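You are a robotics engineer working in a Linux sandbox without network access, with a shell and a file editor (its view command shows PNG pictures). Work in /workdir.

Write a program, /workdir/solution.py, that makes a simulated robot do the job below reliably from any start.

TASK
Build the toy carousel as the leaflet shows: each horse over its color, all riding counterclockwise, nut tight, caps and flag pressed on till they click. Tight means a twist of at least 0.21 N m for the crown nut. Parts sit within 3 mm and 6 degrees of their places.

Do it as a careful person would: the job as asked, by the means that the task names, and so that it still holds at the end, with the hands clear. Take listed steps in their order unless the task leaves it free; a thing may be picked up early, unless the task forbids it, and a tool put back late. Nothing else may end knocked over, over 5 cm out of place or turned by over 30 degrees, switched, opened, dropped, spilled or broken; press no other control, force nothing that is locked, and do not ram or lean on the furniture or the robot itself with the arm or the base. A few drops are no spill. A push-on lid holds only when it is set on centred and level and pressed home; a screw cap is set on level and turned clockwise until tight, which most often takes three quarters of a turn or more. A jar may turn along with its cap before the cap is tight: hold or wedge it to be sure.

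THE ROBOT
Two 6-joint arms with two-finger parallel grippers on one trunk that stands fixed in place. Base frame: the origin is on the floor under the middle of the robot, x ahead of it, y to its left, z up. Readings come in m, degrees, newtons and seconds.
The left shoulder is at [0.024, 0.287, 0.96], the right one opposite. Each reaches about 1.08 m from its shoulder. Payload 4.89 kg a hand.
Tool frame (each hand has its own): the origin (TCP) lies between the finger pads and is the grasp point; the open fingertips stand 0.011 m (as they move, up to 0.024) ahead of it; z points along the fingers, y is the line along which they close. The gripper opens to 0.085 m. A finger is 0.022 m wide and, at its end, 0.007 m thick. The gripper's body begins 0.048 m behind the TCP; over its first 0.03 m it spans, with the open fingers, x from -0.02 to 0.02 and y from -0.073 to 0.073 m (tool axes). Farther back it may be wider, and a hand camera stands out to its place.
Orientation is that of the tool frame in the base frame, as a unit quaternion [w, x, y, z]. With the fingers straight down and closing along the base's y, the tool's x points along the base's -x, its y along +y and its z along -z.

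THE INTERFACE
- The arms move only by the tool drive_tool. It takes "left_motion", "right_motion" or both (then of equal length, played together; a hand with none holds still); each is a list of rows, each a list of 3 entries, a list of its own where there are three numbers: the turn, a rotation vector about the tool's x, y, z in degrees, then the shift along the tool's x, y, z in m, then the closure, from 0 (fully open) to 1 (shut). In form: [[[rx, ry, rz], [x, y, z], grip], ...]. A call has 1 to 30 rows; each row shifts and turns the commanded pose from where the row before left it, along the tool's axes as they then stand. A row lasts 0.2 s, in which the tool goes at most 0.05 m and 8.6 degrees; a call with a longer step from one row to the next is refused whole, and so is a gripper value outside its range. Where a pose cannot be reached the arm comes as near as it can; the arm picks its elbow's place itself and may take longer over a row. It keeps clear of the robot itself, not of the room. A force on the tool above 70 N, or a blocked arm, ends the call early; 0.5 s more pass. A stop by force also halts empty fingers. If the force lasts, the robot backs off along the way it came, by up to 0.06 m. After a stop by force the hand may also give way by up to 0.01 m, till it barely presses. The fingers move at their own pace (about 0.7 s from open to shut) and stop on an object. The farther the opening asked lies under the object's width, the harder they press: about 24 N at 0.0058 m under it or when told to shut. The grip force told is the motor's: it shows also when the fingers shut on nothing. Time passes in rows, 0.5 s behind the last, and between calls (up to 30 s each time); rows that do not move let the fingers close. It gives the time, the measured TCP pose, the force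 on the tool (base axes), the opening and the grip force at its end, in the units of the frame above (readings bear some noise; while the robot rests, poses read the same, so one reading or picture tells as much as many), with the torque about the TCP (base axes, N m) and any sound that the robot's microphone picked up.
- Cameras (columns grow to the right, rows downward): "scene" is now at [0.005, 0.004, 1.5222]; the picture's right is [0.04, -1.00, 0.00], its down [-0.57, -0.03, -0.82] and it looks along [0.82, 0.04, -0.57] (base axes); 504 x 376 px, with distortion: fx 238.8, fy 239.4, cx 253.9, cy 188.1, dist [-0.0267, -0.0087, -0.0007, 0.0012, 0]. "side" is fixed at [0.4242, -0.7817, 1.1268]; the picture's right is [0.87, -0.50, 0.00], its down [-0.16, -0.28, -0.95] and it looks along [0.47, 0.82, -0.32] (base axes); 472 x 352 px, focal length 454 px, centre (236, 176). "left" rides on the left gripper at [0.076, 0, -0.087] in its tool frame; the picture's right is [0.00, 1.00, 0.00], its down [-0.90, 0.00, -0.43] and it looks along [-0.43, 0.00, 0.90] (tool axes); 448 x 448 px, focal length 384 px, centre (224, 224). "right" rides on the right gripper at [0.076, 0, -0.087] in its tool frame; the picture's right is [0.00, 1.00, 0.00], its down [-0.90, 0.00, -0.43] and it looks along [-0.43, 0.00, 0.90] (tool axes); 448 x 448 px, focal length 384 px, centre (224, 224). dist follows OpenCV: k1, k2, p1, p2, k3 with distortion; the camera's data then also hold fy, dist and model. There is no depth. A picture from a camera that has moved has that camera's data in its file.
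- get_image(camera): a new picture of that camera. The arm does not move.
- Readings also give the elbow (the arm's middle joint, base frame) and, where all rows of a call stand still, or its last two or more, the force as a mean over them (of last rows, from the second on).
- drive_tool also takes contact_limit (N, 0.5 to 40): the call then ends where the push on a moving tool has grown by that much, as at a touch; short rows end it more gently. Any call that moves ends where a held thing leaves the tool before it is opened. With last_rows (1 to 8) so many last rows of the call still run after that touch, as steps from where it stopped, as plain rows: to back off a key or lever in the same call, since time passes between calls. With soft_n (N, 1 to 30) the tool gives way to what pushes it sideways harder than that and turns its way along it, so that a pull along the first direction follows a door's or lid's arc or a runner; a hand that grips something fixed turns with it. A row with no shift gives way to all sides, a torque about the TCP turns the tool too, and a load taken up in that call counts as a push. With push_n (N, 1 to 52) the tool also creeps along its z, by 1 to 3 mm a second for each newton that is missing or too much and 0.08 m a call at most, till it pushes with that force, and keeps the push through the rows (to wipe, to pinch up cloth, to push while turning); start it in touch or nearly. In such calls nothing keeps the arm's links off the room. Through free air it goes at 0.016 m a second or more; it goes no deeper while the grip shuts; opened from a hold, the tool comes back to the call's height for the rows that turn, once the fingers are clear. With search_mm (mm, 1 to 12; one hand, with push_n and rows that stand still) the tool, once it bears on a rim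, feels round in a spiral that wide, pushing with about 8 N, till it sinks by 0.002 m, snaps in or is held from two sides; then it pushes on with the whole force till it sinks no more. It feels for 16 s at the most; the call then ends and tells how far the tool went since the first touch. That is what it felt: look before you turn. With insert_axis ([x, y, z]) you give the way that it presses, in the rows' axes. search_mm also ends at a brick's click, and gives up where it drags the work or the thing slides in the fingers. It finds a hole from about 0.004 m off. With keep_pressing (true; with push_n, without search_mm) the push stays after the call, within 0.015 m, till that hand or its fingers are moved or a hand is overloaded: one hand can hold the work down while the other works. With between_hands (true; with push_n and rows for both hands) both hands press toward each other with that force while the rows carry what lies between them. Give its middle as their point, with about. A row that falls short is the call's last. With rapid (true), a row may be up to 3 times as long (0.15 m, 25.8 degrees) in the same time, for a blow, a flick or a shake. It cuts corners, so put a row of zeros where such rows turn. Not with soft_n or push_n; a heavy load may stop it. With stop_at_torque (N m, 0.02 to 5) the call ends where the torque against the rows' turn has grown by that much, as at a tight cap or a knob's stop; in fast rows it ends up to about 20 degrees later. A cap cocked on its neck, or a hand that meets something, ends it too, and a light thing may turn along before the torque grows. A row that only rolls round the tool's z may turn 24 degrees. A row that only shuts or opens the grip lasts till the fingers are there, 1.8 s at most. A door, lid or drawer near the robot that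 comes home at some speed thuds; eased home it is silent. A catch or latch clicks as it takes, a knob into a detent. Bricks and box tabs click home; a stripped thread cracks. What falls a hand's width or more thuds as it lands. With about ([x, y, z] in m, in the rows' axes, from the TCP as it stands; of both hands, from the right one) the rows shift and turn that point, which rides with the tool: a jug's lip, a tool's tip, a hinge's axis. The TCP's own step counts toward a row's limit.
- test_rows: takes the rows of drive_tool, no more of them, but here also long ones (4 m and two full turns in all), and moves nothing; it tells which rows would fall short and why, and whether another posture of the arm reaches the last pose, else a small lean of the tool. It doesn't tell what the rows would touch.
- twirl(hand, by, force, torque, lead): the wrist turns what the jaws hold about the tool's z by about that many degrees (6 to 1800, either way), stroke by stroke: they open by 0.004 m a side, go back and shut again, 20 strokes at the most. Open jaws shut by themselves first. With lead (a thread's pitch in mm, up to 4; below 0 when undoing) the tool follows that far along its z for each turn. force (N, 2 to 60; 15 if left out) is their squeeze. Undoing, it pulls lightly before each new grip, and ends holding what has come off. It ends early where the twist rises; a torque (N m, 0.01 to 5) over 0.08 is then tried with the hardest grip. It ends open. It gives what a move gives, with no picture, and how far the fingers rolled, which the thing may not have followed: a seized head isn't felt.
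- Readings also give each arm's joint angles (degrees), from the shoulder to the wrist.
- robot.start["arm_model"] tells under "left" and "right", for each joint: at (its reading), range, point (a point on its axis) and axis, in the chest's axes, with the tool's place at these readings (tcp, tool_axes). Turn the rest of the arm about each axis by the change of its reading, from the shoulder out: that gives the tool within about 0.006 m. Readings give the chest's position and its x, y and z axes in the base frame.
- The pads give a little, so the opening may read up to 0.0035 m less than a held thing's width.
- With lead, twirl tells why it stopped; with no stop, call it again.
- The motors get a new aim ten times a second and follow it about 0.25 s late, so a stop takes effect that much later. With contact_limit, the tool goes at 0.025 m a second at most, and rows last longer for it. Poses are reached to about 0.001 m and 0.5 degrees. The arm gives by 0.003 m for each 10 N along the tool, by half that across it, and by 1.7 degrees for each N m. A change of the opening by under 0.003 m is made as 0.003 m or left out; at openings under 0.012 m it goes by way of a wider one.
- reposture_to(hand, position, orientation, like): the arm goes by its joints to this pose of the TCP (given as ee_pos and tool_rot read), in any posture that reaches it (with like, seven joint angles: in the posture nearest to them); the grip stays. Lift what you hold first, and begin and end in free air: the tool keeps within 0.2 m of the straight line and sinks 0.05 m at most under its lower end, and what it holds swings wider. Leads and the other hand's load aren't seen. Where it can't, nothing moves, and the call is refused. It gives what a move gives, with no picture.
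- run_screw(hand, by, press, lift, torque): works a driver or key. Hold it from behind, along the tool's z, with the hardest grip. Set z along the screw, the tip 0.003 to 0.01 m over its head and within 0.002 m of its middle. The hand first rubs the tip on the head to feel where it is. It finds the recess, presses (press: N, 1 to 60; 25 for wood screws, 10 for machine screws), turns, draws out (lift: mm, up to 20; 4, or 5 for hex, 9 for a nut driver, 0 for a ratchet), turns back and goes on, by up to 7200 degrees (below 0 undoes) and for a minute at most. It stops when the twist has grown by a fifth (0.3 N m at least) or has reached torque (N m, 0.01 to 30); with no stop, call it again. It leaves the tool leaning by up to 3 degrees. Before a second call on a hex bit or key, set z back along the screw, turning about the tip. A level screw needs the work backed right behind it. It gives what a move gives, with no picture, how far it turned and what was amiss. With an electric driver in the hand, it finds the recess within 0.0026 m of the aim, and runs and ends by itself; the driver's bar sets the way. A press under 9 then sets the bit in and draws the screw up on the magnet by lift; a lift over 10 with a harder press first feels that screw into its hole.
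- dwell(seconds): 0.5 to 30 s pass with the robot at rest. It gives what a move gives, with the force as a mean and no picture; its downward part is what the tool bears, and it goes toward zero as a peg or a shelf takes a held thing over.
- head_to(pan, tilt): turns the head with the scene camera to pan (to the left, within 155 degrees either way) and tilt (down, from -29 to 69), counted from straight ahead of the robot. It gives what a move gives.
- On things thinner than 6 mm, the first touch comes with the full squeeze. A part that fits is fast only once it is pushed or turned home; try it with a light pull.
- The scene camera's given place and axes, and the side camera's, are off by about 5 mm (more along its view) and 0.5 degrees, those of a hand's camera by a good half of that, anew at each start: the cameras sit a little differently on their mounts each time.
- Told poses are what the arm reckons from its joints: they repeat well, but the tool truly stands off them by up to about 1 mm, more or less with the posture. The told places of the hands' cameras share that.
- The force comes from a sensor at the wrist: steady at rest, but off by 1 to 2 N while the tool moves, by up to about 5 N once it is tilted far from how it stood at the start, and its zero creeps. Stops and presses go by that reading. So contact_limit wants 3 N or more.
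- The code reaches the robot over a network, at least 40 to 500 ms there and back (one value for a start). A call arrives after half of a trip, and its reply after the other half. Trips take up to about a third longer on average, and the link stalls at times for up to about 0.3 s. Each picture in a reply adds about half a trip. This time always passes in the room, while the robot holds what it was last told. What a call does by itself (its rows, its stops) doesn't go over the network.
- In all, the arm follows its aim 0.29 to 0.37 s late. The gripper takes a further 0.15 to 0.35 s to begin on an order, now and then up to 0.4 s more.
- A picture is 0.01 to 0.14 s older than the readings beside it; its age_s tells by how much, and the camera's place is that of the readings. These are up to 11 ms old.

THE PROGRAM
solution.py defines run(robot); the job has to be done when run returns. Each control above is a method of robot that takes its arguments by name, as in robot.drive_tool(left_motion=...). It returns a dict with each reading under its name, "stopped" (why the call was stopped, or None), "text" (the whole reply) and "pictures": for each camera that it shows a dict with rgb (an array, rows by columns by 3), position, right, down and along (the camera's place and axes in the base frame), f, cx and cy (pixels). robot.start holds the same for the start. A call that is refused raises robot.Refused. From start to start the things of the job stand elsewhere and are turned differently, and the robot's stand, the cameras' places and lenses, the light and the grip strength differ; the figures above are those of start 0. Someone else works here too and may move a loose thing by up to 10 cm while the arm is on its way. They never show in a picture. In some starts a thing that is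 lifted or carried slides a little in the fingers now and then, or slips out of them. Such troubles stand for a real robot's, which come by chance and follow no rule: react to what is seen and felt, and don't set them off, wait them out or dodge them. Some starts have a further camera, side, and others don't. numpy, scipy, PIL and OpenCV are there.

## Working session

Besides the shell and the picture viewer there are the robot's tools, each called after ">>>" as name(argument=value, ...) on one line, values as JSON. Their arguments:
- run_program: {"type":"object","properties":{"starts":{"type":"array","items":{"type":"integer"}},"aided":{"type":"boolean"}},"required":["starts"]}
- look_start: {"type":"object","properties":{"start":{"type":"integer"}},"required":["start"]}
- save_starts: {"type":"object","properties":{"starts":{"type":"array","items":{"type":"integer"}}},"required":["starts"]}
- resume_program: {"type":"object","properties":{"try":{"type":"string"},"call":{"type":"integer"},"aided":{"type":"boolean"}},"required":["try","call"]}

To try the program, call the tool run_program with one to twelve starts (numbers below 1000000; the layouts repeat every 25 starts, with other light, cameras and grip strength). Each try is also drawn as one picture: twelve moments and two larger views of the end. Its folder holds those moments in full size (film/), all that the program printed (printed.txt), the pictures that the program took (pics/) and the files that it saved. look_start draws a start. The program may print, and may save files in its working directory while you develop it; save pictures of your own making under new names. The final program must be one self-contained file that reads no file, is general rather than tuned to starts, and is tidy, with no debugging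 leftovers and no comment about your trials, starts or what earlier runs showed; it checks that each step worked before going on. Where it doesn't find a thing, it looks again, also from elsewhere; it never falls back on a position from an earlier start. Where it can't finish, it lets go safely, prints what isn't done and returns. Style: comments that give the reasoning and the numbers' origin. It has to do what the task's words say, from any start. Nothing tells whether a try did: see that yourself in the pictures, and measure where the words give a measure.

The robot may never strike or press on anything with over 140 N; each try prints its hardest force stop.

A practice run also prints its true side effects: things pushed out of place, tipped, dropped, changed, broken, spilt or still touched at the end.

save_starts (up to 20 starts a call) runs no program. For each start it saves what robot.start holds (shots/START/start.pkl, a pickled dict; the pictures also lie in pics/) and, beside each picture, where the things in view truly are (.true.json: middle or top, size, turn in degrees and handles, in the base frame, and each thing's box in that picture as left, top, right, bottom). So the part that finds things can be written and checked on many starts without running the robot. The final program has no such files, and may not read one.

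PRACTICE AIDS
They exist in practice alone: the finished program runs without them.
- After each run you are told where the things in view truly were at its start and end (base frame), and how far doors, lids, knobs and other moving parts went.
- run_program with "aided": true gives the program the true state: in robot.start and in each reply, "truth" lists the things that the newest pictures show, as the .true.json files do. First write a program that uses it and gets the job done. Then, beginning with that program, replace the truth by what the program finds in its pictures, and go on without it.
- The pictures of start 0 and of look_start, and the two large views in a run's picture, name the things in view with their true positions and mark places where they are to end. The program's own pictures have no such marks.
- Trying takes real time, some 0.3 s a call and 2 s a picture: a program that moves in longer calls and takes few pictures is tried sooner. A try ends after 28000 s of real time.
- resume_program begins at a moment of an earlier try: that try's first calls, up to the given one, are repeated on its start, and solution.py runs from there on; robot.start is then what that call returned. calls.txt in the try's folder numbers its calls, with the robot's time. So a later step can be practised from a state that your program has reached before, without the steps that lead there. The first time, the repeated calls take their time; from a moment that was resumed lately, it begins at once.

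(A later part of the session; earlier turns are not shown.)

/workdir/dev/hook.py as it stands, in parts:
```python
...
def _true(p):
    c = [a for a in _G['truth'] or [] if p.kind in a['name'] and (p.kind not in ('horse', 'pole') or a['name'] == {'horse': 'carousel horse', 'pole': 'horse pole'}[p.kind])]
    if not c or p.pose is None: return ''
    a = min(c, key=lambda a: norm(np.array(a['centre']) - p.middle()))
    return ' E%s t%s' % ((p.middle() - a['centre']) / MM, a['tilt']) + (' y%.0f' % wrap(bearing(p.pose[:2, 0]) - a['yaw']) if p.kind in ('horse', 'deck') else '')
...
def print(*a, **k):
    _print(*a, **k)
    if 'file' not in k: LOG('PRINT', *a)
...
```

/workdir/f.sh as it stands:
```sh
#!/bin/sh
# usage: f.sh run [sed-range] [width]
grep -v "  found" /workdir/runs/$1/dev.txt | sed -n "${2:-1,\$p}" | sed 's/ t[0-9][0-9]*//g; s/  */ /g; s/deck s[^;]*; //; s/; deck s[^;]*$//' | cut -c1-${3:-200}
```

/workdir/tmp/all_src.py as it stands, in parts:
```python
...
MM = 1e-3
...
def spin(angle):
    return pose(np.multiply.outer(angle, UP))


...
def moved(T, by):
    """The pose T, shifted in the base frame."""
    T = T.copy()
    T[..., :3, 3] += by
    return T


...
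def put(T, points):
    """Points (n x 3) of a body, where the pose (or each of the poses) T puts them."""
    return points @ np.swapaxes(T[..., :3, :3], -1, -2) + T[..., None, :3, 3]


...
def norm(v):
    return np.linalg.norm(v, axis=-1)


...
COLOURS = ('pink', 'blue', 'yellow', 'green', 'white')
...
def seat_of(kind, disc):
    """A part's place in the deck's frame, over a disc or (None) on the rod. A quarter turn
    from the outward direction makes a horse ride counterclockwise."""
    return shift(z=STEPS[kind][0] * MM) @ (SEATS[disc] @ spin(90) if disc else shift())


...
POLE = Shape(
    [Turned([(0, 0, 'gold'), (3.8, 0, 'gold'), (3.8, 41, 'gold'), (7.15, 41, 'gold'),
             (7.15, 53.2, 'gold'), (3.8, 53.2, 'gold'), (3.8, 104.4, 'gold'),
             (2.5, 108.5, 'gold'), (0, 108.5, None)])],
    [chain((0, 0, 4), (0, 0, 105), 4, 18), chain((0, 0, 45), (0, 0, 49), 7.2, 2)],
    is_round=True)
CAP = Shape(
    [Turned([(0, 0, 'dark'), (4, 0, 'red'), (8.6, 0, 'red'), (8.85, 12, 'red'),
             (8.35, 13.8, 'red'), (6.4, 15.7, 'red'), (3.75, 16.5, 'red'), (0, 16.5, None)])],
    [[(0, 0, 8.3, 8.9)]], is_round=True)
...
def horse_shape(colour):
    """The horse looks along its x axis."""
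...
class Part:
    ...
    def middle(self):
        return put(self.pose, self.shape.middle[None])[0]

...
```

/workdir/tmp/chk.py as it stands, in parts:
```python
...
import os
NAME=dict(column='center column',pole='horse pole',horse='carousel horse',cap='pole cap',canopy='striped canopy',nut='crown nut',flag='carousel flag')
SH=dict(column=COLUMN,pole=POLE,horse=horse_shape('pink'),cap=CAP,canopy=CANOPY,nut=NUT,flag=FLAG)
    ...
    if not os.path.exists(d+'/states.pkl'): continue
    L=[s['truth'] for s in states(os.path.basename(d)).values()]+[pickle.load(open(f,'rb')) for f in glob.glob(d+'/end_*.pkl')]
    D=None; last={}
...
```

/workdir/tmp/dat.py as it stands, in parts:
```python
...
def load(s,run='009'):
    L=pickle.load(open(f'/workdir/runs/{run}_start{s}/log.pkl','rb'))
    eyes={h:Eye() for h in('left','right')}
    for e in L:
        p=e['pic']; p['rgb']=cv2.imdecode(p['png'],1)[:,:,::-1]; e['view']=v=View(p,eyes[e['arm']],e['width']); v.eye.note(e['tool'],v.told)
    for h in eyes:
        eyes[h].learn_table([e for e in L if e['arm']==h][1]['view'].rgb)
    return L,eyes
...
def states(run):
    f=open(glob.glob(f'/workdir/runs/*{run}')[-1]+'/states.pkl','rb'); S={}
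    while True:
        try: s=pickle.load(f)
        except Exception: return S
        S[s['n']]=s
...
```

```bash
cd /workdir/tmp; cat > chk3.py <<'EOF'
"""python chk3.py RUN : time series of true offsets at each seat"""
from dat import *
import os
NAME=dict(pole='horse pole',horse='carousel horse',cap='pole cap')
SH=dict(pole=POLE,horse=horse_shape('pink'),cap=CAP)
d='/workdir/runs/'+sys.argv[1]
S=states(os.path.basename(d))
L=[(n,s['t'],s['truth']) for n,s in S.items()]+[(-1,9999,pickle.load(open(f,'rb'))) for f in glob.glob(d+'/end_*.pkl')]
D=None; ser={}
for n,tt,t in L:
    if not t: continue
    for a in t:
        if 'deck' in a['name']: D=moved(spin(a['yaw']),np.r_[a['centre'][:2],0.74])
    if D is None: continue
    for k in NAME:
        for c in COLOURS:
            P=D@seat_of(k,c); m=put(P,SH[k].middle[None])[0]
            for a in t:
                if a['name']==NAME[k] and norm(np.array(a['centre'])-m)<0.02:
                    e=(np.array(a['centre'])-m)/MM
                    ser.setdefault((c,k),[]).append((n,tt,norm(e[:2]),a['tilt']))
for key,v in sorted(ser.items()):
    if max(x[3] for x in v)>=2 or max(x[2] for x in v)>2.8:
        print(key,' '.join('#%d(%.0f):%.1f/t%d'%x for x in v[-14:]))
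EOF
for s in 110 112 117 118; do echo == $s; OMP_NUM_THREADS=1 python chk3.py 030_start$s; done
```

```text
== 110
('white', 'cap') #85(890):3.7/t2 #86(950):3.7/t2 #87(953):3.7/t2 #88(1004):3.7/t2 #89(1009):3.7/t2 #90(1030):3.7/t2 #91(1042):3.7/t2 #92(1054):3.7/t2 #93(1071):3.7/t2 #94(1083):3.7/t2 #95(1094):3.7/t2 #96(1099):3.7/t2 #97(1113):3.7/t2 #-1(9999):3.7/t2
('white', 'horse') #86(950):2.2/t2 #87(953):2.2/t2 #88(1004):2.2/t2 #89(1009):2.2/t2 #90(1030):2.2/t2 #91(1042):2.2/t2 #92(1054):2.2/t2 #93(1071):2.2/t2 #94(1083):2.2/t2 #95(1094):2.2/t2 #96(1099):2.2/t2 #97(1113):2.2/t2 #-1(9999):2.2/t2 #-1(9999):2.2/t2
('white', 'pole') #86(950):1.6/t2 #87(953):1.6/t2 #88(1004):1.6/t2 #89(1009):1.6/t2 #90(1030):1.6/t2 #91(1042):1.6/t2 #92(1054):1.6/t2 #93(1071):1.6/t2 #94(1083):1.6/t2 #95(1094):1.6/t2 #96(1099):1.6/t2 #97(1113):1.6/t2 #-1(9999):1.6/t2 #-1(9999):1.6/t2
== 112
('green', 'cap') #95(1051):3.2/t2 #96(1111):3.8/t2 #97(1113):3.8/t2 #98(1134):3.8/t2 #99(1150):3.8/t2 #100(1152):3.8/t2 #101(1165):3.8/t2 #102(1186):3.8/t2 #103(1188):3.8/t2 #104(1199):3.8/t2 #105(1208):3.8/t2 #106(1214):3.8/t2 #107(1231):4.6/t2 #-1(9999):4.6/t2
('green', 'horse') #96(1111):3.3/t2 #97(1113):3.3/t2 #98(1134):3.3/t2 #99(1150):3.3/t2 #100(1152):3.3/t2 #101(1165):3.3/t2 #102(1186):3.3/t2 #103(1188):3.3/t2 #104(1199):3.3/t2 #105(1208):3.3/t2 #106(1214):3.3/t2 #107(1231):3.3/t2 #-1(9999):3.3/t2 #-1(9999):3.3/t2
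('green', 'pole') #95(1051):1.9/t2 #96(1111):1.9/t2 #97(1113):1.9/t2 #98(1134):1.9/t2 #99(1150):1.9/t2 #100(1152):1.9/t2 #101(1165):1.9/t2 #102(1186):1.9/t2 #103(1188):1.9/t2 #104(1199):1.9/t2 #105(1208):1.9/t2 #106(1214):1.9/t2 #107(1231):1.9/t2 #-1(9999):1.9/t2
('yellow', 'horse') #96(1111):0.1/t0 #97(1113):0.1/t0 #98(1134):0.1/t0 #99(1150):0.1/t0 #100(1152):0.1/t0 #101(1165):0.1/t0 #102(1186):0.1/t0 #103(1188):0.1/t0 #104(1199):0.1/t0 #105(1208):0.1/t0 #106(1214):0.1/t0 #107(1231):0.1/t0 #-1(9999):0.1/t0 #-1(9999):0.1/t0
('yellow', 'pole') #96(1111):0.4/t0 #97(1113):0.4/t0 #98(1134):0.4/t0 #99(1150):0.4/t0 #100(1152):0.4/t0 #101(1165):0.4/t0 #102(1186):0.4/t0 #103(1188):0.4/t0 #104(1199):0.4/t0 #105(1208):0.4/t0 #106(1214):0.4/t0 #107(1231):0.4/t0 #-1(9999):0.4/t0 #-1(9999):0.4/t0
== 117
('pink', 'horse') #89(1037):0.4/t0 #90(1042):0.4/t0 #91(1104):0.4/t0 #92(1108):0.4/t0 #93(1130):0.4/t0 #94(1145):0.4/t0 #95(1158):0.4/t0 #96(1179):0.4/t0 #97(1191):0.4/t0 #98(1201):0.4/t0 #99(1206):0.4/t0 #100(1222):0.4/t0 #-1(9999):0.4/t0 #-1(9999):0.4/t0
('pink', 'pole') #88(984):0.4/t0 #89(1037):0.4/t0 #90(1042):0.4/t0 #91(1104):0.4/t0 #92(1108):0.4/t0 #93(1130):0.4/t0 #94(1145):0.4/t0 #95(1158):0.4/t0 #96(1179):0.4/t0 #97(1191):0.4/t0 #98(1201):0.4/t0 #99(1206):0.4/t0 #100(1222):0.4/t0 #-1(9999):0.4/t0
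('white', 'cap') #88(984):3.1/t2 #89(1037):3.1/t2 #90(1042):3.1/t2 #91(1104):4.1/t2 #92(1108):4.1/t2 #93(1130):4.1/t2 #94(1145):4.1/t2 #95(1158):4.1/t2 #96(1179):4.1/t2 #97(1191):4.1/t2 #98(1201):4.1/t2 #99(1206):4.1/t2 #100(1222):4.1/t3 #-1(9999):4.1/t3
('white', 'horse') #89(1037):2.6/t2 #90(1042):2.6/t2 #91(1104):2.6/t2 #92(1108):2.6/t2 #93(1130):2.6/t2 #94(1145):2.6/t2 #95(1158):2.6/t2 #96(1179):2.6/t2 #97(1191):2.6/t2 #98(1201):2.6/t2 #99(1206):2.6/t2 #100(1222):2.6/t3 #-1(9999):2.6/t3 #-1(9999):2.6/t3
('white', 'pole') #89(1037):0.9/t2 #90(1042):0.9/t2 #91(1104):0.9/t2 #92(1108):0.9/t2 #93(1130):0.9/t2 #94(1145):0.9/t2 #95(1158):0.9/t2 #96(1179):0.9/t2 #97(1191):0.9/t2 #98(1201):0.9/t2 #99(1206):0.9/t2 #100(1222):1.9/t3 #-1(9999):1.9/t3 #-1(9999):1.9/t3
== 118
('white', 'cap') #-1(9999):3.6/t2
('white', 'horse') #96(1151):1.8/t2 #97(1168):1.8/t2 #98(1184):1.8/t2 #99(1208):1.8/t2 #100(1214):1.8/t2 #101(1218):1.8/t2 #102(1223):1.8/t2 #103(1242):1.8/t2 #104(1252):1.8/t2 #105(1262):1.8/t2 #106(1268):1.8/t2 #107(1281):1.8/t2 #-1(9999):1.8/t2 #-1(9999):1.8/t2
('white', 'pole') #96(1151):1.3/t2 #97(1168):1.3/t2 #98(1184):1.3/t2 #99(1208):1.3/t2 #100(1214):1.3/t2 #101(1218):1.3/t2 #102(1223):1.3/t2 #103(1242):1.3/t2 #104(1252):1.3/t2 #105(1262):1.3/t2 #106(1268):1.3/t2 #107(1281):1.3/t2 #-1(9999):1.3/t2 #-1(9999):1.3/t2
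```

```bash
cd /workdir/tmp; sed -i 's/v\[-14:\]/[x for i,x in enumerate(v) if i==0 or (round(x[2],1),x[3])!=(round(v[i-1][2],1),v[i-1][3])]/' chk3.py; for s in 110 112 117 118; do echo == $s; OMP_NUM_THREADS=1 python chk3.py 030_start$s; done; cd ..; ./f.sh 030_start110 '1,$p' 260 | awk '$1>560 && $1<1010' | grep -v "down[0-9]" | head -120
```

```text
== 110
('white', 'cap') #68(676):2.6/t1 #82(830):3.7/t2
('white', 'horse') #47(381):1.1/t0 #50(426):1.1/t1 #58(552):1.1/t0 #61(593):1.1/t1 #68(676):2.1/t1 #82(830):2.2/t2
('white', 'pole') #34(236):0.6/t0 #50(426):1.6/t1 #58(552):0.6/t0 #61(593):1.6/t1 #82(830):1.6/t2
== 112
('green', 'cap') #66(646):0.7/t0 #87(883):2.4/t1 #92(986):3.2/t2 #96(1111):3.8/t2 #107(1231):4.6/t2
('green', 'horse') #41(337):1.4/t1 #66(646):1.4/t0 #87(883):1.9/t1 #92(986):1.9/t2 #94(1049):2.8/t2 #96(1111):3.3/t2
('green', 'pole') #28(203):0.4/t0 #41(337):1.0/t1 #66(646):0.4/t0 #87(883):1.0/t1 #92(986):1.0/t2 #94(1049):1.9/t2
('yellow', 'horse') #48(423):2.2/t2 #66(646):3.1/t3 #75(735):2.2/t2 #78(785):3.1/t3 #82(823):0.1/t0
('yellow', 'pole') #34(262):0.7/t0 #48(423):1.4/t2 #59(565):1.8/t2 #66(646):1.8/t3 #75(735):1.8/t2 #78(785):1.8/t3 #82(823):0.4/t0
== 117
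('pink', 'horse') #43(407):1.3/t1 #69(741):1.3/t2 #76(815):0.4/t0
('pink', 'pole') #28(212):1.3/t0 #37(330):0.4/t0 #43(407):0.8/t1 #69(741):0.8/t2 #76(815):0.4/t0
('white', 'cap') #63(667):0.3/t0 #85(906):3.1/t2 #91(1104):4.1/t2 #100(1222):4.1/t3
('white', 'horse') #46(443):2.6/t2 #53(532):2.4/t2 #63(667):0.4/t0 #85(906):1.4/t2 #87(981):2.6/t2 #100(1222):2.6/t3
('white', 'pole') #31(241):1.3/t0 #34(270):1.2/t0 #46(443):0.9/t2 #59(626):1.9/t2 #63(667):0.3/t0 #85(906):0.9/t2 #100(1222):1.9/t3
== 118
('white', 'cap') #-1(9999):3.6/t2
('white', 'horse') #52(513):1.8/t3 #71(770):2.8/t3 #75(809):1.8/t2
('white', 'pole') #35(270):1.0/t0 #38(300):0.9/t0 #41(338):1.0/t0 #52(513):2.0/t3 #55(572):1.3/t3 #63(690):2.3/t3 #75(809):1.3/t2
 564.9 look#59 r c250 0.1s cap s1.00 h1.00 n52 d[ 0.5 -0.4 -1.2] l0.0 E[ 0.5 -0.4 -0.3]
 571.0 picked w16.8
 575.2 look#60 r c255 0.4s *cap@green s0.99 h0.61 n27 d[-0.4 -0.2 -0.2] l0.3 E[-0.3 0.1 -0.9] ; pole@green s0.97 h0.95 n59 d[-0.7 0.5 0.1] l0.1 E[-0.5 -0.1 -0.3]
 583.3 push z 876.3 F [1.1 1.1 3.5]
 584.9 push z 876.1 F [1.5 1.3 6.2]
 586.4 push z 876.0 F [1.3 1.1 9.7]
 588.0 push z 876.0 F [ 1.1 0.8 12.7]
 589.5 | 262 drive_tool heard: snap
 589.5 push z 875.1 F [ 1.3 0.2 15.3]
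 592.8 look#61 r c265 0.3s cap@green s1.00 h1.00 n60 d[-0. 0.8 0.3] l0.5 E[-0.1 -0.4 -0. ]
 592.8 PLAN cap yellow right cost 4.0 tilt 22/22 2.3s
 601.8 look#62 r c269 0.1s cap s1.00 h1.00 n55 d[0.8 0. 0. ] l0.0 E[ 1. 0.2 -0.3]
 607.8 picked w17.5
 612.3 look#63 r c274 0.4s *cap@yellow s0.75 h0.54 n29 d[-0.1 -0.1 -0.3] l0.4 E[ 0.2 0.1 -0.2] ; pole@yellow s0.94 h1.00 n32 d[-0.2 -0.4 -0.1] l0.3 E[-0.1 -0.6 -0.2]
 621.7 push z 877.0 F [1. 0.8 4. ]
 623.2 push z 876.4 F [1.3 0.8 6.1]
 624.8 push z 876.3 F [ 1.7 0.9 10.8]
 626.3 push z 876.1 F [ 1.5 0.2 13.6]
 627.9 | 282 drive_tool heard: snap
 627.9 push z 875.2 F [ 1.7 1.7 15.3]
 631.1 look#64 r c285 0.4s cap@yellow s0.94 h1.00 n56 d[0.7 1. 0.2] l0.6 E[0.3 0.3 0.1]
 631.1 PLAN cap white left cost 4.5 tilt 22/23 1.9s
 645.4 look#65 l c289 0.1s cap s1.00 h1.00 n54 d[ 0.1 -0.8 1.2] l0.0 E[-0.5 -1. 0.9]
 651.6 picked w18.2
 656.4 look#66 l c294 0.5s *cap@white s0.71 h0.75 n38 d[-0.1 -0.4 -0.3] l0.5 E[-0.4 -0.7 0.8] ; pole@white s0.85 h0.94 n51 d[-1.7 -0.1 -0.4] l0.8 E[ 0.2 -0. 0.8]
 658.5 look#67 l c296 0.5s *cap@white s0.67 h0.79 n45 d[ 0.1 0.1 -0.2] l0.5 E[-0.2 -0.7 0.7] ; pole@white s0.91 h0.91 n50 d[ 0.1 -0.1 -0. ] l0.8 E[ 0.4 -0.1 0.8]
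 668.0 push z 878.5 F [-0.9 1.5 6.5]
 669.5 push z 878.3 F [-0.9 1.4 10.1]
 671.1 push z 878.2 F [-1. 1.5 13.7]
 672.6 | 303 drive_tool heard: snap
 672.6 push z 877.2 F [-1. 1.6 16. ]
 675.9 look#68 l c306 0.4s cap@white s0.89 h1.00 n57 d[-2.3 -1.1 0. ] l1.5 E[-0.4 -1.1 -0.1]
 675.9 PLAN cap blue right cost 3.6 tilt 22/23 1.3s
 686.5 look#69 r c310 0.1s cap s1.00 h1.00 n55 d[ 0.9 -0.3 -1.2] l0.0 E[-236.3 -291.2 -109.3]
 692.4 picked w16.8
 695.9 look#70 r c315 0.5s *cap@blue s0.92 h0.59 n24 d[-1.2 -0.2 0. ] l0.7 E[-78.9 -21.5 35.3] ; pole@blue s0.79 h0.96 n45 d[-0.4 -0.3 0.2] l0.7 E[ 0.4 -0. -0.1]
 705.4 push z 876.8 F [0.6 1.7 2.9]
 706.9 push z 876.7 F [0.7 1.8 6.6]
 708.4 push z 876.4 F [0.3 1.9 9.9]
 710.0 push z 876.3 F [ 0.2 1.7 13.4]
 711.5 | 323 drive_tool heard: snap
 711.5 push z 875.2 F [ 0.2 1.5 16.2]
 714.9 look#71 r c326 0.4s cap@blue s0.95 h1.00 n57 d[ 0.9 0.5 -0.2] l0.6 E[-81.6 -21.3 -0.3]
 714.9 PLAN cap pink left cost 4.4 tilt 22/23 0.8s
 728.5 look#72 l c330 0.2s cap s1.00 h1.00 n54 d[ 0.1 -0.9 1.2] l0.0 E[-177.7 -190.8 -108.1]
 734.7 picked w17.2
 737.8 look#73 l c335 0.5s *cap@pink s0.98 h0.66 n25 d[ 0.2 -0.3 -0.4] l0.3 E[-50.7 -63.5 34.8] ; pole@pink s0.87 h0.97 n60 d[-0.1 -1.2 0.2] l0.4 E[0. 0.2 1.1]
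 747.2 push z 878.5 F [ 0.7 -0.2 3. ]
 748.7 push z 877.6 F [0.3 0.1 4.8]
 750.3 push z 877.6 F [0. 0.3 8.9]
 751.8 push z 877.2 F [ 0. 0.3 12.8]
 753.4 | 343 drive_tool heard: snap
 753.4 push z 876.4 F [ 0.4 0.1 14. ]
 757.1 look#74 l c346 0.4s cap@pink s0.95 h1.00 n55 d[-0.1 -0.9 0. ] l0.4 E[-51.9 -66.3 0.1]
 761.9 look#75 l c349 1.8s green horse s0.83 h0.99 n151 d[ 0.4 -0.1 0.1] l0.2 E[-0.1 0.1 1.6] y0 ; yellow horse s0.94 h0.96 n109 d[ 0. -0.5 0.1] l0.2 E[ 0.1 -0.5 1.6] y0 ; white horse s0.87 h1.00 n178 d[-0.8 -0.4 0. ] l1.2 E[ 0.4 -0.5 0.6] y1 ; blue horse s0.9
 761.9 TRUE UP True
 761.9 PLAN canopy None left cost 0.4 tilt 0/0 0.3s
 765.8 look#76 l c351 0.3s deck s1.00 h0.92 n187 d[-0.1 0.2 -0.1] l0.0 E[0.1 0.3 0.8] y1
 771.1 look#77 l c354 0.2s canopy s1.00 h0.85 n127 d[-0.9 -2.4 0. ] l0.0 E[ 0.5 -0.6 0.4]
 777.9 picked w29.0
 782.7 look#78 l c359 0.3s *canopy s0.93 h0.45 n58 d[-0.5 -0.3 0.2] l0.6 E[ 0.2 -0.9 0.1] 
 801.1 look#79 l c366 0.2s canopy s0.98 h0.84 n116 d[ 0.8 -0.4 -0.5] l0.0 E[-0.1 -1.1 0.1]
 801.1 PLAN nut None left cost 3.7 tilt 0/0 0.6s
 808.3 look#80 l c370 0.1s nut s0.97 h1.00 n80 d[ 0.3 -0.8 0. ] l0.0
 814.3 picked w27.1
 818.5 look#81 l c375 0.3s *nut s0.82 h0.87 n79 d[-0.3 -0.5 0.2] l0.5 ; canopy s1.00 h0.82 n106 d[ 0.1 0.1 -0.1] l0.0 E[ 0. -0.9 -0. ]
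 818.5 rod [-0.5 -0.5 0. ]
 830.0 look#82 l c381 0.3s canopy s0.99 h0.83 n101 d[-0.4 0.3 -0. ] l0.0 E[ 0.7 -0.6 -0. ] ; nut s0.92 h1.00 n72 d[-0.6 0.5 1.4] l0.0
 830.0 TIGHTEN nut
 834.3 look#83 l c384 0.3s canopy s0.99 h0.84 n105 d[0.1 0. 0.1] l0.0 E[ 0.8 -0.6 0.1] ; nut s0.95 h1.00 n75 d[ 0.1 -0.3 0.1] l0.0
 834.3 rod [0. 0. 0.]
 882.3 | 387 twirl fingers rolled: 720.0 / strokes: 5
 884.8 look#84 l c390 0.3s canopy s1.00 h0.82 n99 d[-0.9 -0.1 -0.2] l0.0 E[-0.2 -0.7 -0.1] ; nut s0.92 h1.00 n69 d[ 0.1 0.3 -0.5] l0.0
 884.8 TIGHTEN nut
 889.9 look#85 l c392 0.3s canopy s1.00 h0.84 n107 d[ 0.9 -0.1 0.3] l0.0 E[ 0.7 -0.8 0.1] ; nut s0.95 h1.00 n73 d[-0.3 0. 0.3] l0.0
 889.9 rod [0. 0. 0.]
 947.3 | 395 twirl fingers rolled: 720.0 / strokes: 6
 949.8 look#86 l c398 0.3s canopy s1.00 h0.83 n105 d[ 0. -0. 0.] l0.0 E[ 0.7 -0.8 0.2] ; nut s0.92 h1.00 n68 d[ 0.1 -0.1 -0.8] l0.0
 949.8 TIGHTEN nut
 952.7 look#87 l c400 0.3s canopy s0.93 h0.82 n103 d[-0. 0.5 0.1] l0.0 E[ 0.7 -0.3 0.3] ; nut s0.94 h1.00 n71 d[-0.1 0.2 0.3] l0.0
 952.7 rod [0. 0. 0.]
1001.4 | 403 twirl fingers rolled: 720.0 / strokes: 5
1003.9 look#88 l c406 0.3s canopy s0.95 h0.85 n105 d[-0.8 -0.1 -0.4] l0.0 E[-0.1 -0.4 -0.1] ; nut s0.87 h1.00 n66 d[ 0.3 0. -0.4] l0.0
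1003.9 TIGHTEN nut
1008.6 look#89 l c408 0.3s canopy s1.00 h0.85 n106 d[ 1. -0.5 0.2] l0.0 E[ 0.9 -0.9 0.1] ; nut s0.95 h1.00 n70 d[0.1 0. 0.2] l0.0
1008.6 rod [0. 0. 0.]
```

```bash
cd /workdir; cat src/b_shapes.py | sed -n 150,293p; cat src/c_arm.py
```

```text
    'nut': (179.4, 26.6, 7.5),
    'flag': (196.3, 9.7, 2),
}


def seat_of(kind, disc):
    """A part's place in the deck's frame, over a disc or (None) on the rod. A quarter turn
    from the outward direction makes a horse ride counterclockwise."""
    return shift(z=STEPS[kind][0] * MM) @ (SEATS[disc] @ spin(90) if disc else shift())


DECK = Shape(
    [Turned([(105.6, 0, 'red'), (105.6, 8, 'red'), (103.6, 10, 'red'), (100, 10, 'wood'),
             (100, 28.3, 'wood'), (98.2, 30, 'wood'), (3.75, 30, 'gold'), *ROD_OUTLINE])]
    + [Turned([(18.9, 0, c), (4.05, 0, 'dark'), (0, 0, None)], SEATS[c][:3, 3] / MM + 30.2 * UP)
       for c in COLOURS],
    [ring_of_balls(90, 16, 16, 24)], is_round=True, heart=28)
ROD_END = Shape([Turned([(3.75, 165, 'gold'), *ROD_OUTLINE])], is_round=True)
RACK = Shape(
    [box((-115, 115), (-22, 22), (0, 23.8), 'wood')]
    + [Turned([(4.85, 0, 'dark'), (0, 0, None)], (48 * k, 0, 23.9)) for k in range(-2, 3)],
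    [chain((-104, y, 12), (104, y, 12), 12, 15) for y in (-11, 11)])
COLUMN = Shape(
    [Turned([(0, 0, 'dark'), (4.4, 0, 'cream'), (18.3, 0, 'cream'), (19.1, 0.8, 'cream'),
             (19.1, 8, 'red'), (19.1, 17, 'cream'), (19.1, 48, 'red'), (19.1, 57, 'cream'),
             (19.1, 88, 'red'), (19.1, 97, 'cream'), (19.1, 104.2, 'cream'),
             (18.3, 105, 'cream'), (4.4, 105, 'dark'), (0, 105, None)])],
    [chain((0, 0, 19), (0, 0, 86), 19, 6)], is_round=True)
POLE = Shape(
    [Turned([(0, 0, 'gold'), (3.8, 0, 'gold'), (3.8, 41, 'gold'), (7.15, 41, 'gold'),
             (7.15, 53.2, 'gold'), (3.8, 53.2, 'gold'), (3.8, 104.4, 'gold'),
             (2.5, 108.5, 'gold'), (0, 108.5, None)])],
    [chain((0, 0, 4), (0, 0, 105), 4, 18), chain((0, 0, 45), (0, 0, 49), 7.2, 2)],
    is_round=True)
CAP = Shape(
    [Turned([(0, 0, 'dark'), (4, 0, 'red'), (8.6, 0, 'red'), (8.85, 12, 'red'),
             (8.35, 13.8, 'red'), (6.4, 15.7, 'red'), (3.75, 16.5, 'red'), (0, 16.5, None)])],
    [[(0, 0, 8.3, 8.9)]], is_round=True)
CANOPY = Shape(
    [Turned([(104.4, 0, 'stripes'), (104.4, 13.4, 'stripes'), (60, 25.6, 'stripes'),
             (14.85, 41.4, 'blue'), (14.85, 55.4, 'blue'), (4.4, 55.4, 'dark'), (0, 55.4, None)])],
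    [ring_of_balls(97, 8, 8, 40), ring_of_balls(60, 14, 12, 16), [(0, 0, 41, 15)]],
    is_round=True, heart=50)
NUT = Shape(
    [Turned([(0, 0, 'dark'), (4.05, 0, 'gold'), (10, 0, 'gold'), (10, 2.5, 'gold'),
             (13.5, 2.5, 'gold'), (13.5, 12.6, 'gold'), (4.05, 12.6, 'dark'), (0, 12.6, None)])],
    [ring_of_balls(7.5, 6.3, 6.3, 8)], is_round=True)
FLAG = Shape(
    [Turned([(0, 0, 'dark'), (3.1, 0, 'blue'), (9.5, 0, 'blue'), (9.5, 12.7, 'blue'),
             (8.3, 14.8, 'blue'), (5.3, 16.6, 'blue'), (1.05, 16.6, 'gold'),
             (1.05, 43.3, 'gold'), (0, 43.3, None)]),
     Plate([(0.5, 27.3), (25.8, 34.8), (0.5, 41.7)], (-0.4, 0.4), 'gold')],
    [[(0, 0, 8.5, 9.5)], chain((0, 0, 20), (0, 0, 42), 2, 7), chain((4, 0, 31), (24, 0, 35), 2, 5),
     chain((4, 0, 39), (18, 0, 36), 2, 4)], heart=9)


def horse_shape(colour):
    """The horse looks along its x axis."""
    body = [(-28.6, 0), (-20.2, 0), (-16.9, 12), (-10.9, 20), (11.3, 20), (16.3, 11.8), (18.5, 0),
            (26.8, 0), (24.8, 15.3), (26.7, 32.3), (24.5, 43.3), (26.4, 45.2), (34.8, 42.5),
            (37.1, 46.3), (37.5, 48.8), (25.1, 59.6), (22.2, 65.3), (19.2, 59.3), (13.1, 53.1),
            (8.4, 39.3), (-17.9, 39.3), (-20.7, 38.4), (-26.2, 32.4), (-24.4, 15.7)]
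    tail = [(-24.1, 35.6), (-31, 36.1), (-33.7, 34.3), (-36.5, 26.4), (-33.8, 15), (-29.7, 28.5)]
    mane = [(8.6, 41.3), (6.8, 43.4), (10, 54.2), (15.2, 60.8), (19.6, 60.7), (12.8, 53.4)]
    return Shape(
        [Plate(body, (-7.85, 7.85), colour), Plate(tail, (-3.45, 3.45), 'brown'),
         Plate(mane, (-3.45, 3.45), 'brown'), box((-9.9, 8.1), (-8, 8), (26.5, 38.8), 'gold'),
         Turned([(4.7, 0, 'dark'), (0, 0, None)], (0, 0, 39.4))],
        [chain((-28, 0, 30), (20, 0, 32), 8, 7), chain((16, 0, 50), (22, 0, 60), 8, 2),
         [(31, 0, 49, 8)], chain((-23, 0, 8), (-19, 0, 19), 8, 2),
         chain((22, 0, 8), (19, 0, 19), 8, 2)])


class Part:
    """One thing on the table, with what is known of it."""

    def __init__(self, kind, shape, colour, name=None):
        self.kind, self.shape, self.colour, self.name = kind, shape, colour, name or kind
        self.pose = None        # where it was last seen
        self.lost = True        # it isn't there, or hasn't been seen yet
        self.fallen = False     # it may lie in any way
        self.on = None          # the rack or the deck, if that carries it
        self.disc = None        # the colour that it stands over, or is on its way to
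        self.fast = False       # it has clicked, or is tight
        self.clicks = 0         # how many clicks had been heard before it was put on
        self.tries = 0          # how often it was taken anew, or else pressed or turned
        self.stops = 0          # how often it was set down on the table
        self.nudges = 0         # how often it was pushed free, or set right

    def middle(self):
        return put(self.pose, self.shape.middle[None])[0]

    def posts(self, T=None):
        """Upright cylinders (x, y, top, radius), standing on the table, that cover it."""
        T = self.pose if T is None else T
        if self.shape.is_round and is_upright(T):
            rz = self.shape.solids[0].rz
            rz = np.vstack([np.linspace(a, b, 2 + int(min(abs(b - a)) / (2 * MM)))
                            for a, b in zip(rz, rz[1:])])
            rz = np.unique(rz, axis=0)
            rz = rz[(rz[:, None] <= rz).all(2).sum(1) == 1]
            return np.c_[put(T, rz[:, 1:] * UP), rz[:, 0]]
        balls = self.shape.balls
        return np.c_[put(T, balls[:, :3]) + balls[:, 3:] * UP, balls[:, 3]]


def make_kit():
    """All parts, the big ones first: once found, they aren't mistaken for smaller ones."""
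    return ([Part('deck', DECK, 'wood'), Part('canopy', CANOPY, 'blue'), Part('rack', RACK, 'wood'),
             Part('column', COLUMN, 'cream')]
            + [Part('horse', horse_shape(c), c, c + ' horse') for c in COLOURS]
            + [Part('pole', POLE, 'gold') for _ in COLOURS]
            + [Part('flag', FLAG, 'blue'), Part('nut', NUT, 'gold')]
            + [Part('cap', CAP, 'red') for _ in COLOURS])


def trace(start, rays, bodies):
    """The colour that each ray meets first on the bodies, given as (shape, pose), and how far
    it goes till then."""
    colour, distance = np.full(len(rays), '', 'U8'), np.full(len(rays), np.inf)
    for shape, T in bodies:
        eye, local = (start - T[:3, 3]) @ T[:3, :3], rays @ T[:3, :3]
        to_middle = shape.middle - eye
        near = np.flatnonzero(to_middle @ to_middle - (local @ to_middle) ** 2 < shape.radius ** 2)
        if len(near):
            far = np.hstack([solid.hits(eye, local[near]) for solid in shape.solids])
            nearer = far.min(1) < distance[near]
            near, far = near[nearer], far[nearer]
            distance[near], colour[near] = far.min(1), np.array(shape.colours)[far.argmin(1)]
    return colour, distance


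def clearance(centres, radii, posts):
    """The least gap between a set of balls (... x n x 3) and the posts. As the posts reach
    down to the table, what is clear in one pose is also clear anywhere straight above it."""
    gap = np.full(centres.shape[:-1], 0.1)
    for x, y, top, radius in posts:
        above = centres[..., 2] - top
        near = above < radii + 0.03
        aside = np.hypot(centres[..., 0][near] - x, centres[..., 1][near] - y) - radius
        above = above[near]
        away = np.where(above > 0, np.hypot(np.maximum(aside, 0), above), aside)
        gap[near] = np.minimum(gap[near], away)
    return (gap - radii).min(-1)


# ---------------------------------------------------------------------------------------
# The arms.
# ---------------------------------------------------------------------------------------

WIDE_OPEN = 85 * MM
ROW_SHIFT, ROW_TURN = 0.045, 8.0    # a little under what one row of drive_tool may do
CAMERA_PLACE, CAMERA_AXIS = np.array([76, 0, -87]) * MM, np.array([-0.43, 0, 0.903])
GIVE = np.array([0.15, 0.15, 0.3]) * MM     # for each newton, along the tool's axes


def fingertip(opening):
    """How far the tips stand ahead of the TCP: the pads swing on links 57.2 mm long, and
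    the tips go from 11 mm (open) to 24 mm (shut)."""
    return np.sqrt((57.2 * MM) ** 2 - (opening / 2 - 4.7 * MM) ** 2) - 33 * MM + max(
        0.0, opening - 34 * MM) * 0.02 - 0.2 * MM


def hand_balls(opening):
    """Balls that cover fingers, links, body and camera (tool frame; measured in pictures
    that one hand took of the other). The pads are 22 x 37.5 x 7.5 mm."""
    h, t = opening / 2 / MM, fingertip(opening) / MM
    heel, knuckle = (h + 20, t - 49), (52 + min(h, 20) * 0.35, -62 - h * 0.6)
    finger = np.vstack(
        [chain((x, h + 3.75, t - 3.75), (x, h + 3.75, t - 34), 3.75, 5) for x in (-7.5, 0, 7.5)]
        + [chain((0, h + 7, t - 13), (0, h + 7, t - 33), 7, 3)]
        + [chain((x, h + 12, t - 40), (x, *heel), 7.5, 2) for x in (-6, 6)]
        + [chain((x, *heel), (x, *knuckle), 8, 4)[1:] for x in (-6, 6)]
        + [chain((x, h + 8, t - 44), (x, 12.7, -77), 6.5, 5) for x in (-13, 13)]
        + [[(0, 10, -66, 18), (0, 24, -82, 21)]])
    body = [chain((0, 0, -110), (0, 0, -260), 40, 6),
            [(-38, 0, -102, 23), (81, 0, -100, 21), (55, 0, -114, 16)]]
    return np.vstack([finger, finger * (1, -1, 1, 1), *body]) * MM


def finger_shape(opening):
    """What the fingers hide from their own camera, a little oversize except at the pads."""
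    h, t = opening / 2 / MM, fingertip(opening) / MM
    solids = []
    for s in (-1, 1):
        solids.append(box((-11, 11), sorted((s * h, s * (h + 9))), (t - 39, t + 0.5), 'finger'))
        for x, inner, outer, front, back in (
                (9, h + 5, h + 16, t - 5, t - 36), (14, h + 4, h + 30, t - 33, t - 60),
                (21, h + 0.5, h + 16, t - 36, t - 60), (15, h + 4, h / 2 + 48, t - 47, t - 80),
                (21, min(h, 6), 76, -48, -70)):
            solids.append(box((-x, x), sorted((s * inner, s * outer)), (back, front), 'finger'))
    return Shape(solids)


class Arm:
    """One arm: its kinematics, and its motions as lists of tool poses."""

    def __init__(self, robot, name):
        self.robot, self.name, self.reading = robot, name, robot.start
        self.side = 1 if name == 'right' else -1
        model = robot.start['arm_model'][name]
        joint, axis = np.array(model['point']), np.array(model['axis'])
        self.base = joint[0] + robot.start['chest position']
        self.limits = np.delete(model['range'], 2, axis=0)
        link = np.diff(np.vstack([joint, model['tcp']]), axis=0)
        self.upper, self.fore = norm(np.cross(link[2:4], axis[1]))
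        self.offset = abs((joint[5] - joint[0]) @ axis[1])
        self.wrist = abs(link[5] @ axis[5])
        self.hand = norm(np.cross(link[5] + link[6], axis[5]))
        self.aim = self.measured()    # rows count from the commanded pose, so it is kept here
        self.opening = min(self.read('gripper_width'), WIDE_OPEN)
        self.load = None              # the part in the fingers,
        self.grasp = None             # its pose in the tool frame,
        self.taken = None             # that pose as it was when the fingers shut,
        self.width = None             # and the opening that it keeps them at
        self.origin = None            # where that part was taken, and from what
        self.idle_force = np.zeros(3)     # what the wrist read when the hand was last free
        self.clicks = 0
        self.eye = Eye()

    def read(self, what):
        return np.array(self.reading[f'{self.name}_{what}'])

    def measured(self):
        turn = Rotation.from_quat(np.roll(self.read('tool_rot'), -1))
        return pose(turn.as_rotvec(degrees=True), self.read('ee_pos'))

    def height(self, T):
        """How far the held part is above the pose T."""
        return (self.measured() @ self.grasp)[2, 3] - T[2, 3]

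    def unloaded(self):
        """The commanded pose, raised to where the tool is: there it presses no more."""
        return moved(self.aim, (self.read('ee_pos')[2] - self.aim[2, 3]) * UP)

    def joints(self, T):
        """The six joint angles for tool poses, elbow up; the elbow's is nan out of reach."""
        x, z = T[..., :3, 0], T[..., :3, 2]
        wrist = T[..., :3, 3] - self.hand * z - self.base
        with np.errstate(invalid='ignore'):
            swing = (np.arctan2(wrist[..., 1], wrist[..., 0])
                     - self.side * np.arcsin(self.offset / norm(wrist[..., :2])))
            ahead = np.stack([np.cos(swing), np.sin(swing), 0 * swing], -1)
            across = np.cross(UP, ahead)
            link = unit(np.cross(z, across))
            end = wrist - self.wrist * link
            u, v = (end * ahead).sum(-1), end[..., 2]
            elbow = np.arccos((u * u + v * v - self.upper ** 2 - self.fore ** 2)
                              / (2 * self.upper * self.fore))
        shoulder = np.arctan2(u, v) - np.arctan2(self.fore * np.sin(elbow),
                                                 self.upper + self.fore * np.cos(elbow))
        nod = shoulder + elbow + np.arctan2(link[..., 2], (link * ahead).sum(-1))
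        sway = np.pi / 2 - self.side * np.arcsin(np.clip((z * across).sum(-1), -1, 1))
        roll = np.arctan2((np.cross(x, link) * z).sum(-1), -(link * x).sum(-1))
        return np.degrees(np.stack(
            [self.side * swing, shoulder, elbow, nod, sway, self.side * roll], -1))

    def posture(self, joints):
        """The tool poses for joint angles, and the middles of balls along the outer arm."""
        swing, shoulder, elbow, nod, sway, roll = np.moveaxis(np.radians(joints), -1, 0)[..., None]
        ahead = np.cos(swing) * (1, 0, 0) + np.sin(swing) * (0, self.side, 0)
        across = np.cross(UP, ahead)
        fore = np.sin(shoulder + elbow) * ahead + np.cos(shoulder + elbow) * UP
        end = self.base + self.upper * (np.sin(shoulder) * ahead + np.cos(shoulder) * UP)
        end = end + self.fore * fore
        link = np.cos(nod - shoulder - elbow) * ahead + np.sin(nod - shoulder - elbow) * UP
        z = np.sin(sway) * np.cross(across, link) + self.side * np.cos(sway) * across
        x = -np.cos(roll) * link - self.side * np.sin(roll) * np.cross(z, link)
        knee = end + self.side * self.offset * across
        wrist = knee + self.wrist * link
        T = pose(place=wrist + self.hand * z)
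        T[..., :3, :3] = np.stack([x, np.cross(z, x), z], -1)
        return T, np.stack([end - 0.16 * fore, end - 0.08 * fore, end, (end + knee) / 2, knee,
                            (knee + wrist) / 2, wrist], -2)

    def reaches(self, joints):
        """Within the ranges, the elbow not straight, the wrist away from its singular pose."""
        inside = (joints > self.limits[:, 0] + 4) & (joints < self.limits[:, 1] - 4)
        return inside.all(-1) & (joints[..., 2] > 9) & (abs(joints[..., 4] - 90) < 65)

    def listen(self, reply):
        """Counts the push fits that go home, less those that are pulled off again."""
        sounds = ' '.join(line for line in reply['text'].split('\n') if 'heard' in line)
        self.clicks += ('snap' in sounds or 'click' in sounds) - ('pop' in sounds)
        return reply

    def note(self, reading):
        self.reading = self.listen(reading)
        return reading['stopped']

    def holds(self):
        return (self.read('gripper_width') > self.width - 4 * MM
                and 'left the tool' not in (self.reading['stopped'] or ''))

    def play(self, poses=(), rest=2, touch=None):
        """Drive through the poses, then rest: the arm follows about 0.35 s late. With touch
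        (N) it stops at a contact of that force, and tells whether it did."""
        closure = float(np.clip(1 - self.opening / WIDE_OPEN, 0, 1))
        poses = [self.aim, *poses]
        poses = np.array(poses + [poses[-1]] * rest)
        steps = inv(poses[:-1]) @ poses[1:]
        rows = [[turn.tolist(), step[:3, 3].tolist(), closure]
                for turn, step in zip(turn_of(steps), steps)]
        for chunk in np.array_split(np.arange(len(rows)), -(-len(rows) // 30)):
            stop = self.note(self.robot.drive_tool(
                **{self.name + '_motion': [rows[i] for i in chunk]},
                **({'contact_limit': touch} if touch else {})))
            self.aim = poses[chunk[-1] + 1]
            if self.load and not self.holds():
                stop = f'the {self.load.name} slipped out of the fingers'
            elif stop and 'as much as was asked' in stop:
                # The commanded pose stays on its line, as far along as the tool got.
                ahead = self.read('ee_pos') - poses[:, :3, 3]
                row, way = norm(ahead).argmin(), unit(ahead[0] - ahead[-1])
                self.aim = moved(poses[row], way * (ahead[row] @ way))
                return True
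            if stop or 'out of reach' in self.reading['text']:
                self.aim = self.measured()
                raise Trouble(stop or 'a pose was out of reach')
        return False

    def feel_for_hole(self):
        """The robot's own spiral search, straight down; the grip stays shut."""
        self.note(self.robot.drive_tool(
            **{self.name + '_motion': [[[0, 0, 0], [0, 0, 0], 1]] * 3},
            push_n=10, search_mm=5, insert_axis=(-self.aim[2, :3]).tolist()))
        self.aim = self.measured()
        if not self.holds():
            raise Trouble(f'the {self.load.name} slipped out of the fingers')

    def nudge(self, by, step=ROW_SHIFT, touch=None):
        return self.play(self.line(moved(self.aim, by), step), touch=touch)

    def line(self, goal, step=ROW_SHIFT, start=None):
        """Poses on the straight way to goal."""
        start = self.aim if start is None else start
        turn, way = turn_of(inv(start) @ goal), goal[:3, 3] - start[:3, 3]
        count = int(max(norm(way) / step, norm(turn) / ROW_TURN)) + 1
        s = np.arange(1, count + 1)[:, None] / count
        return list(moved(start @ pose(s * turn), s * way))

    def sweep(self, first, last):
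        """Joint angles on the straight way between two postures, a row apart. Going by the
        joints keeps the way within reach and never winds the wrist past its stops."""
        T = self.posture(np.linspace(first, last, 21))[0]
        steps = inv(T[:-1]) @ T[1:]
        pace = max(norm(steps[:, :3, 3]).max() / ROW_SHIFT, norm(turn_of(steps)).max() / ROW_TURN)
        return np.linspace(first, last, int(20 * pace) + 2)[1:]

    def through(self, postures, start):
        """Poses that lead from start through the postures."""
        poses = [start]
        for joints in postures:
            poses += self.line(self.posture(joints)[0], start=poses[-1])
        return poses[1:]

    def set_opening(self, opening):
        """A row that only moves the fingers lasts till they are there."""
        self.opening = opening
        self.play(rest=1)
```

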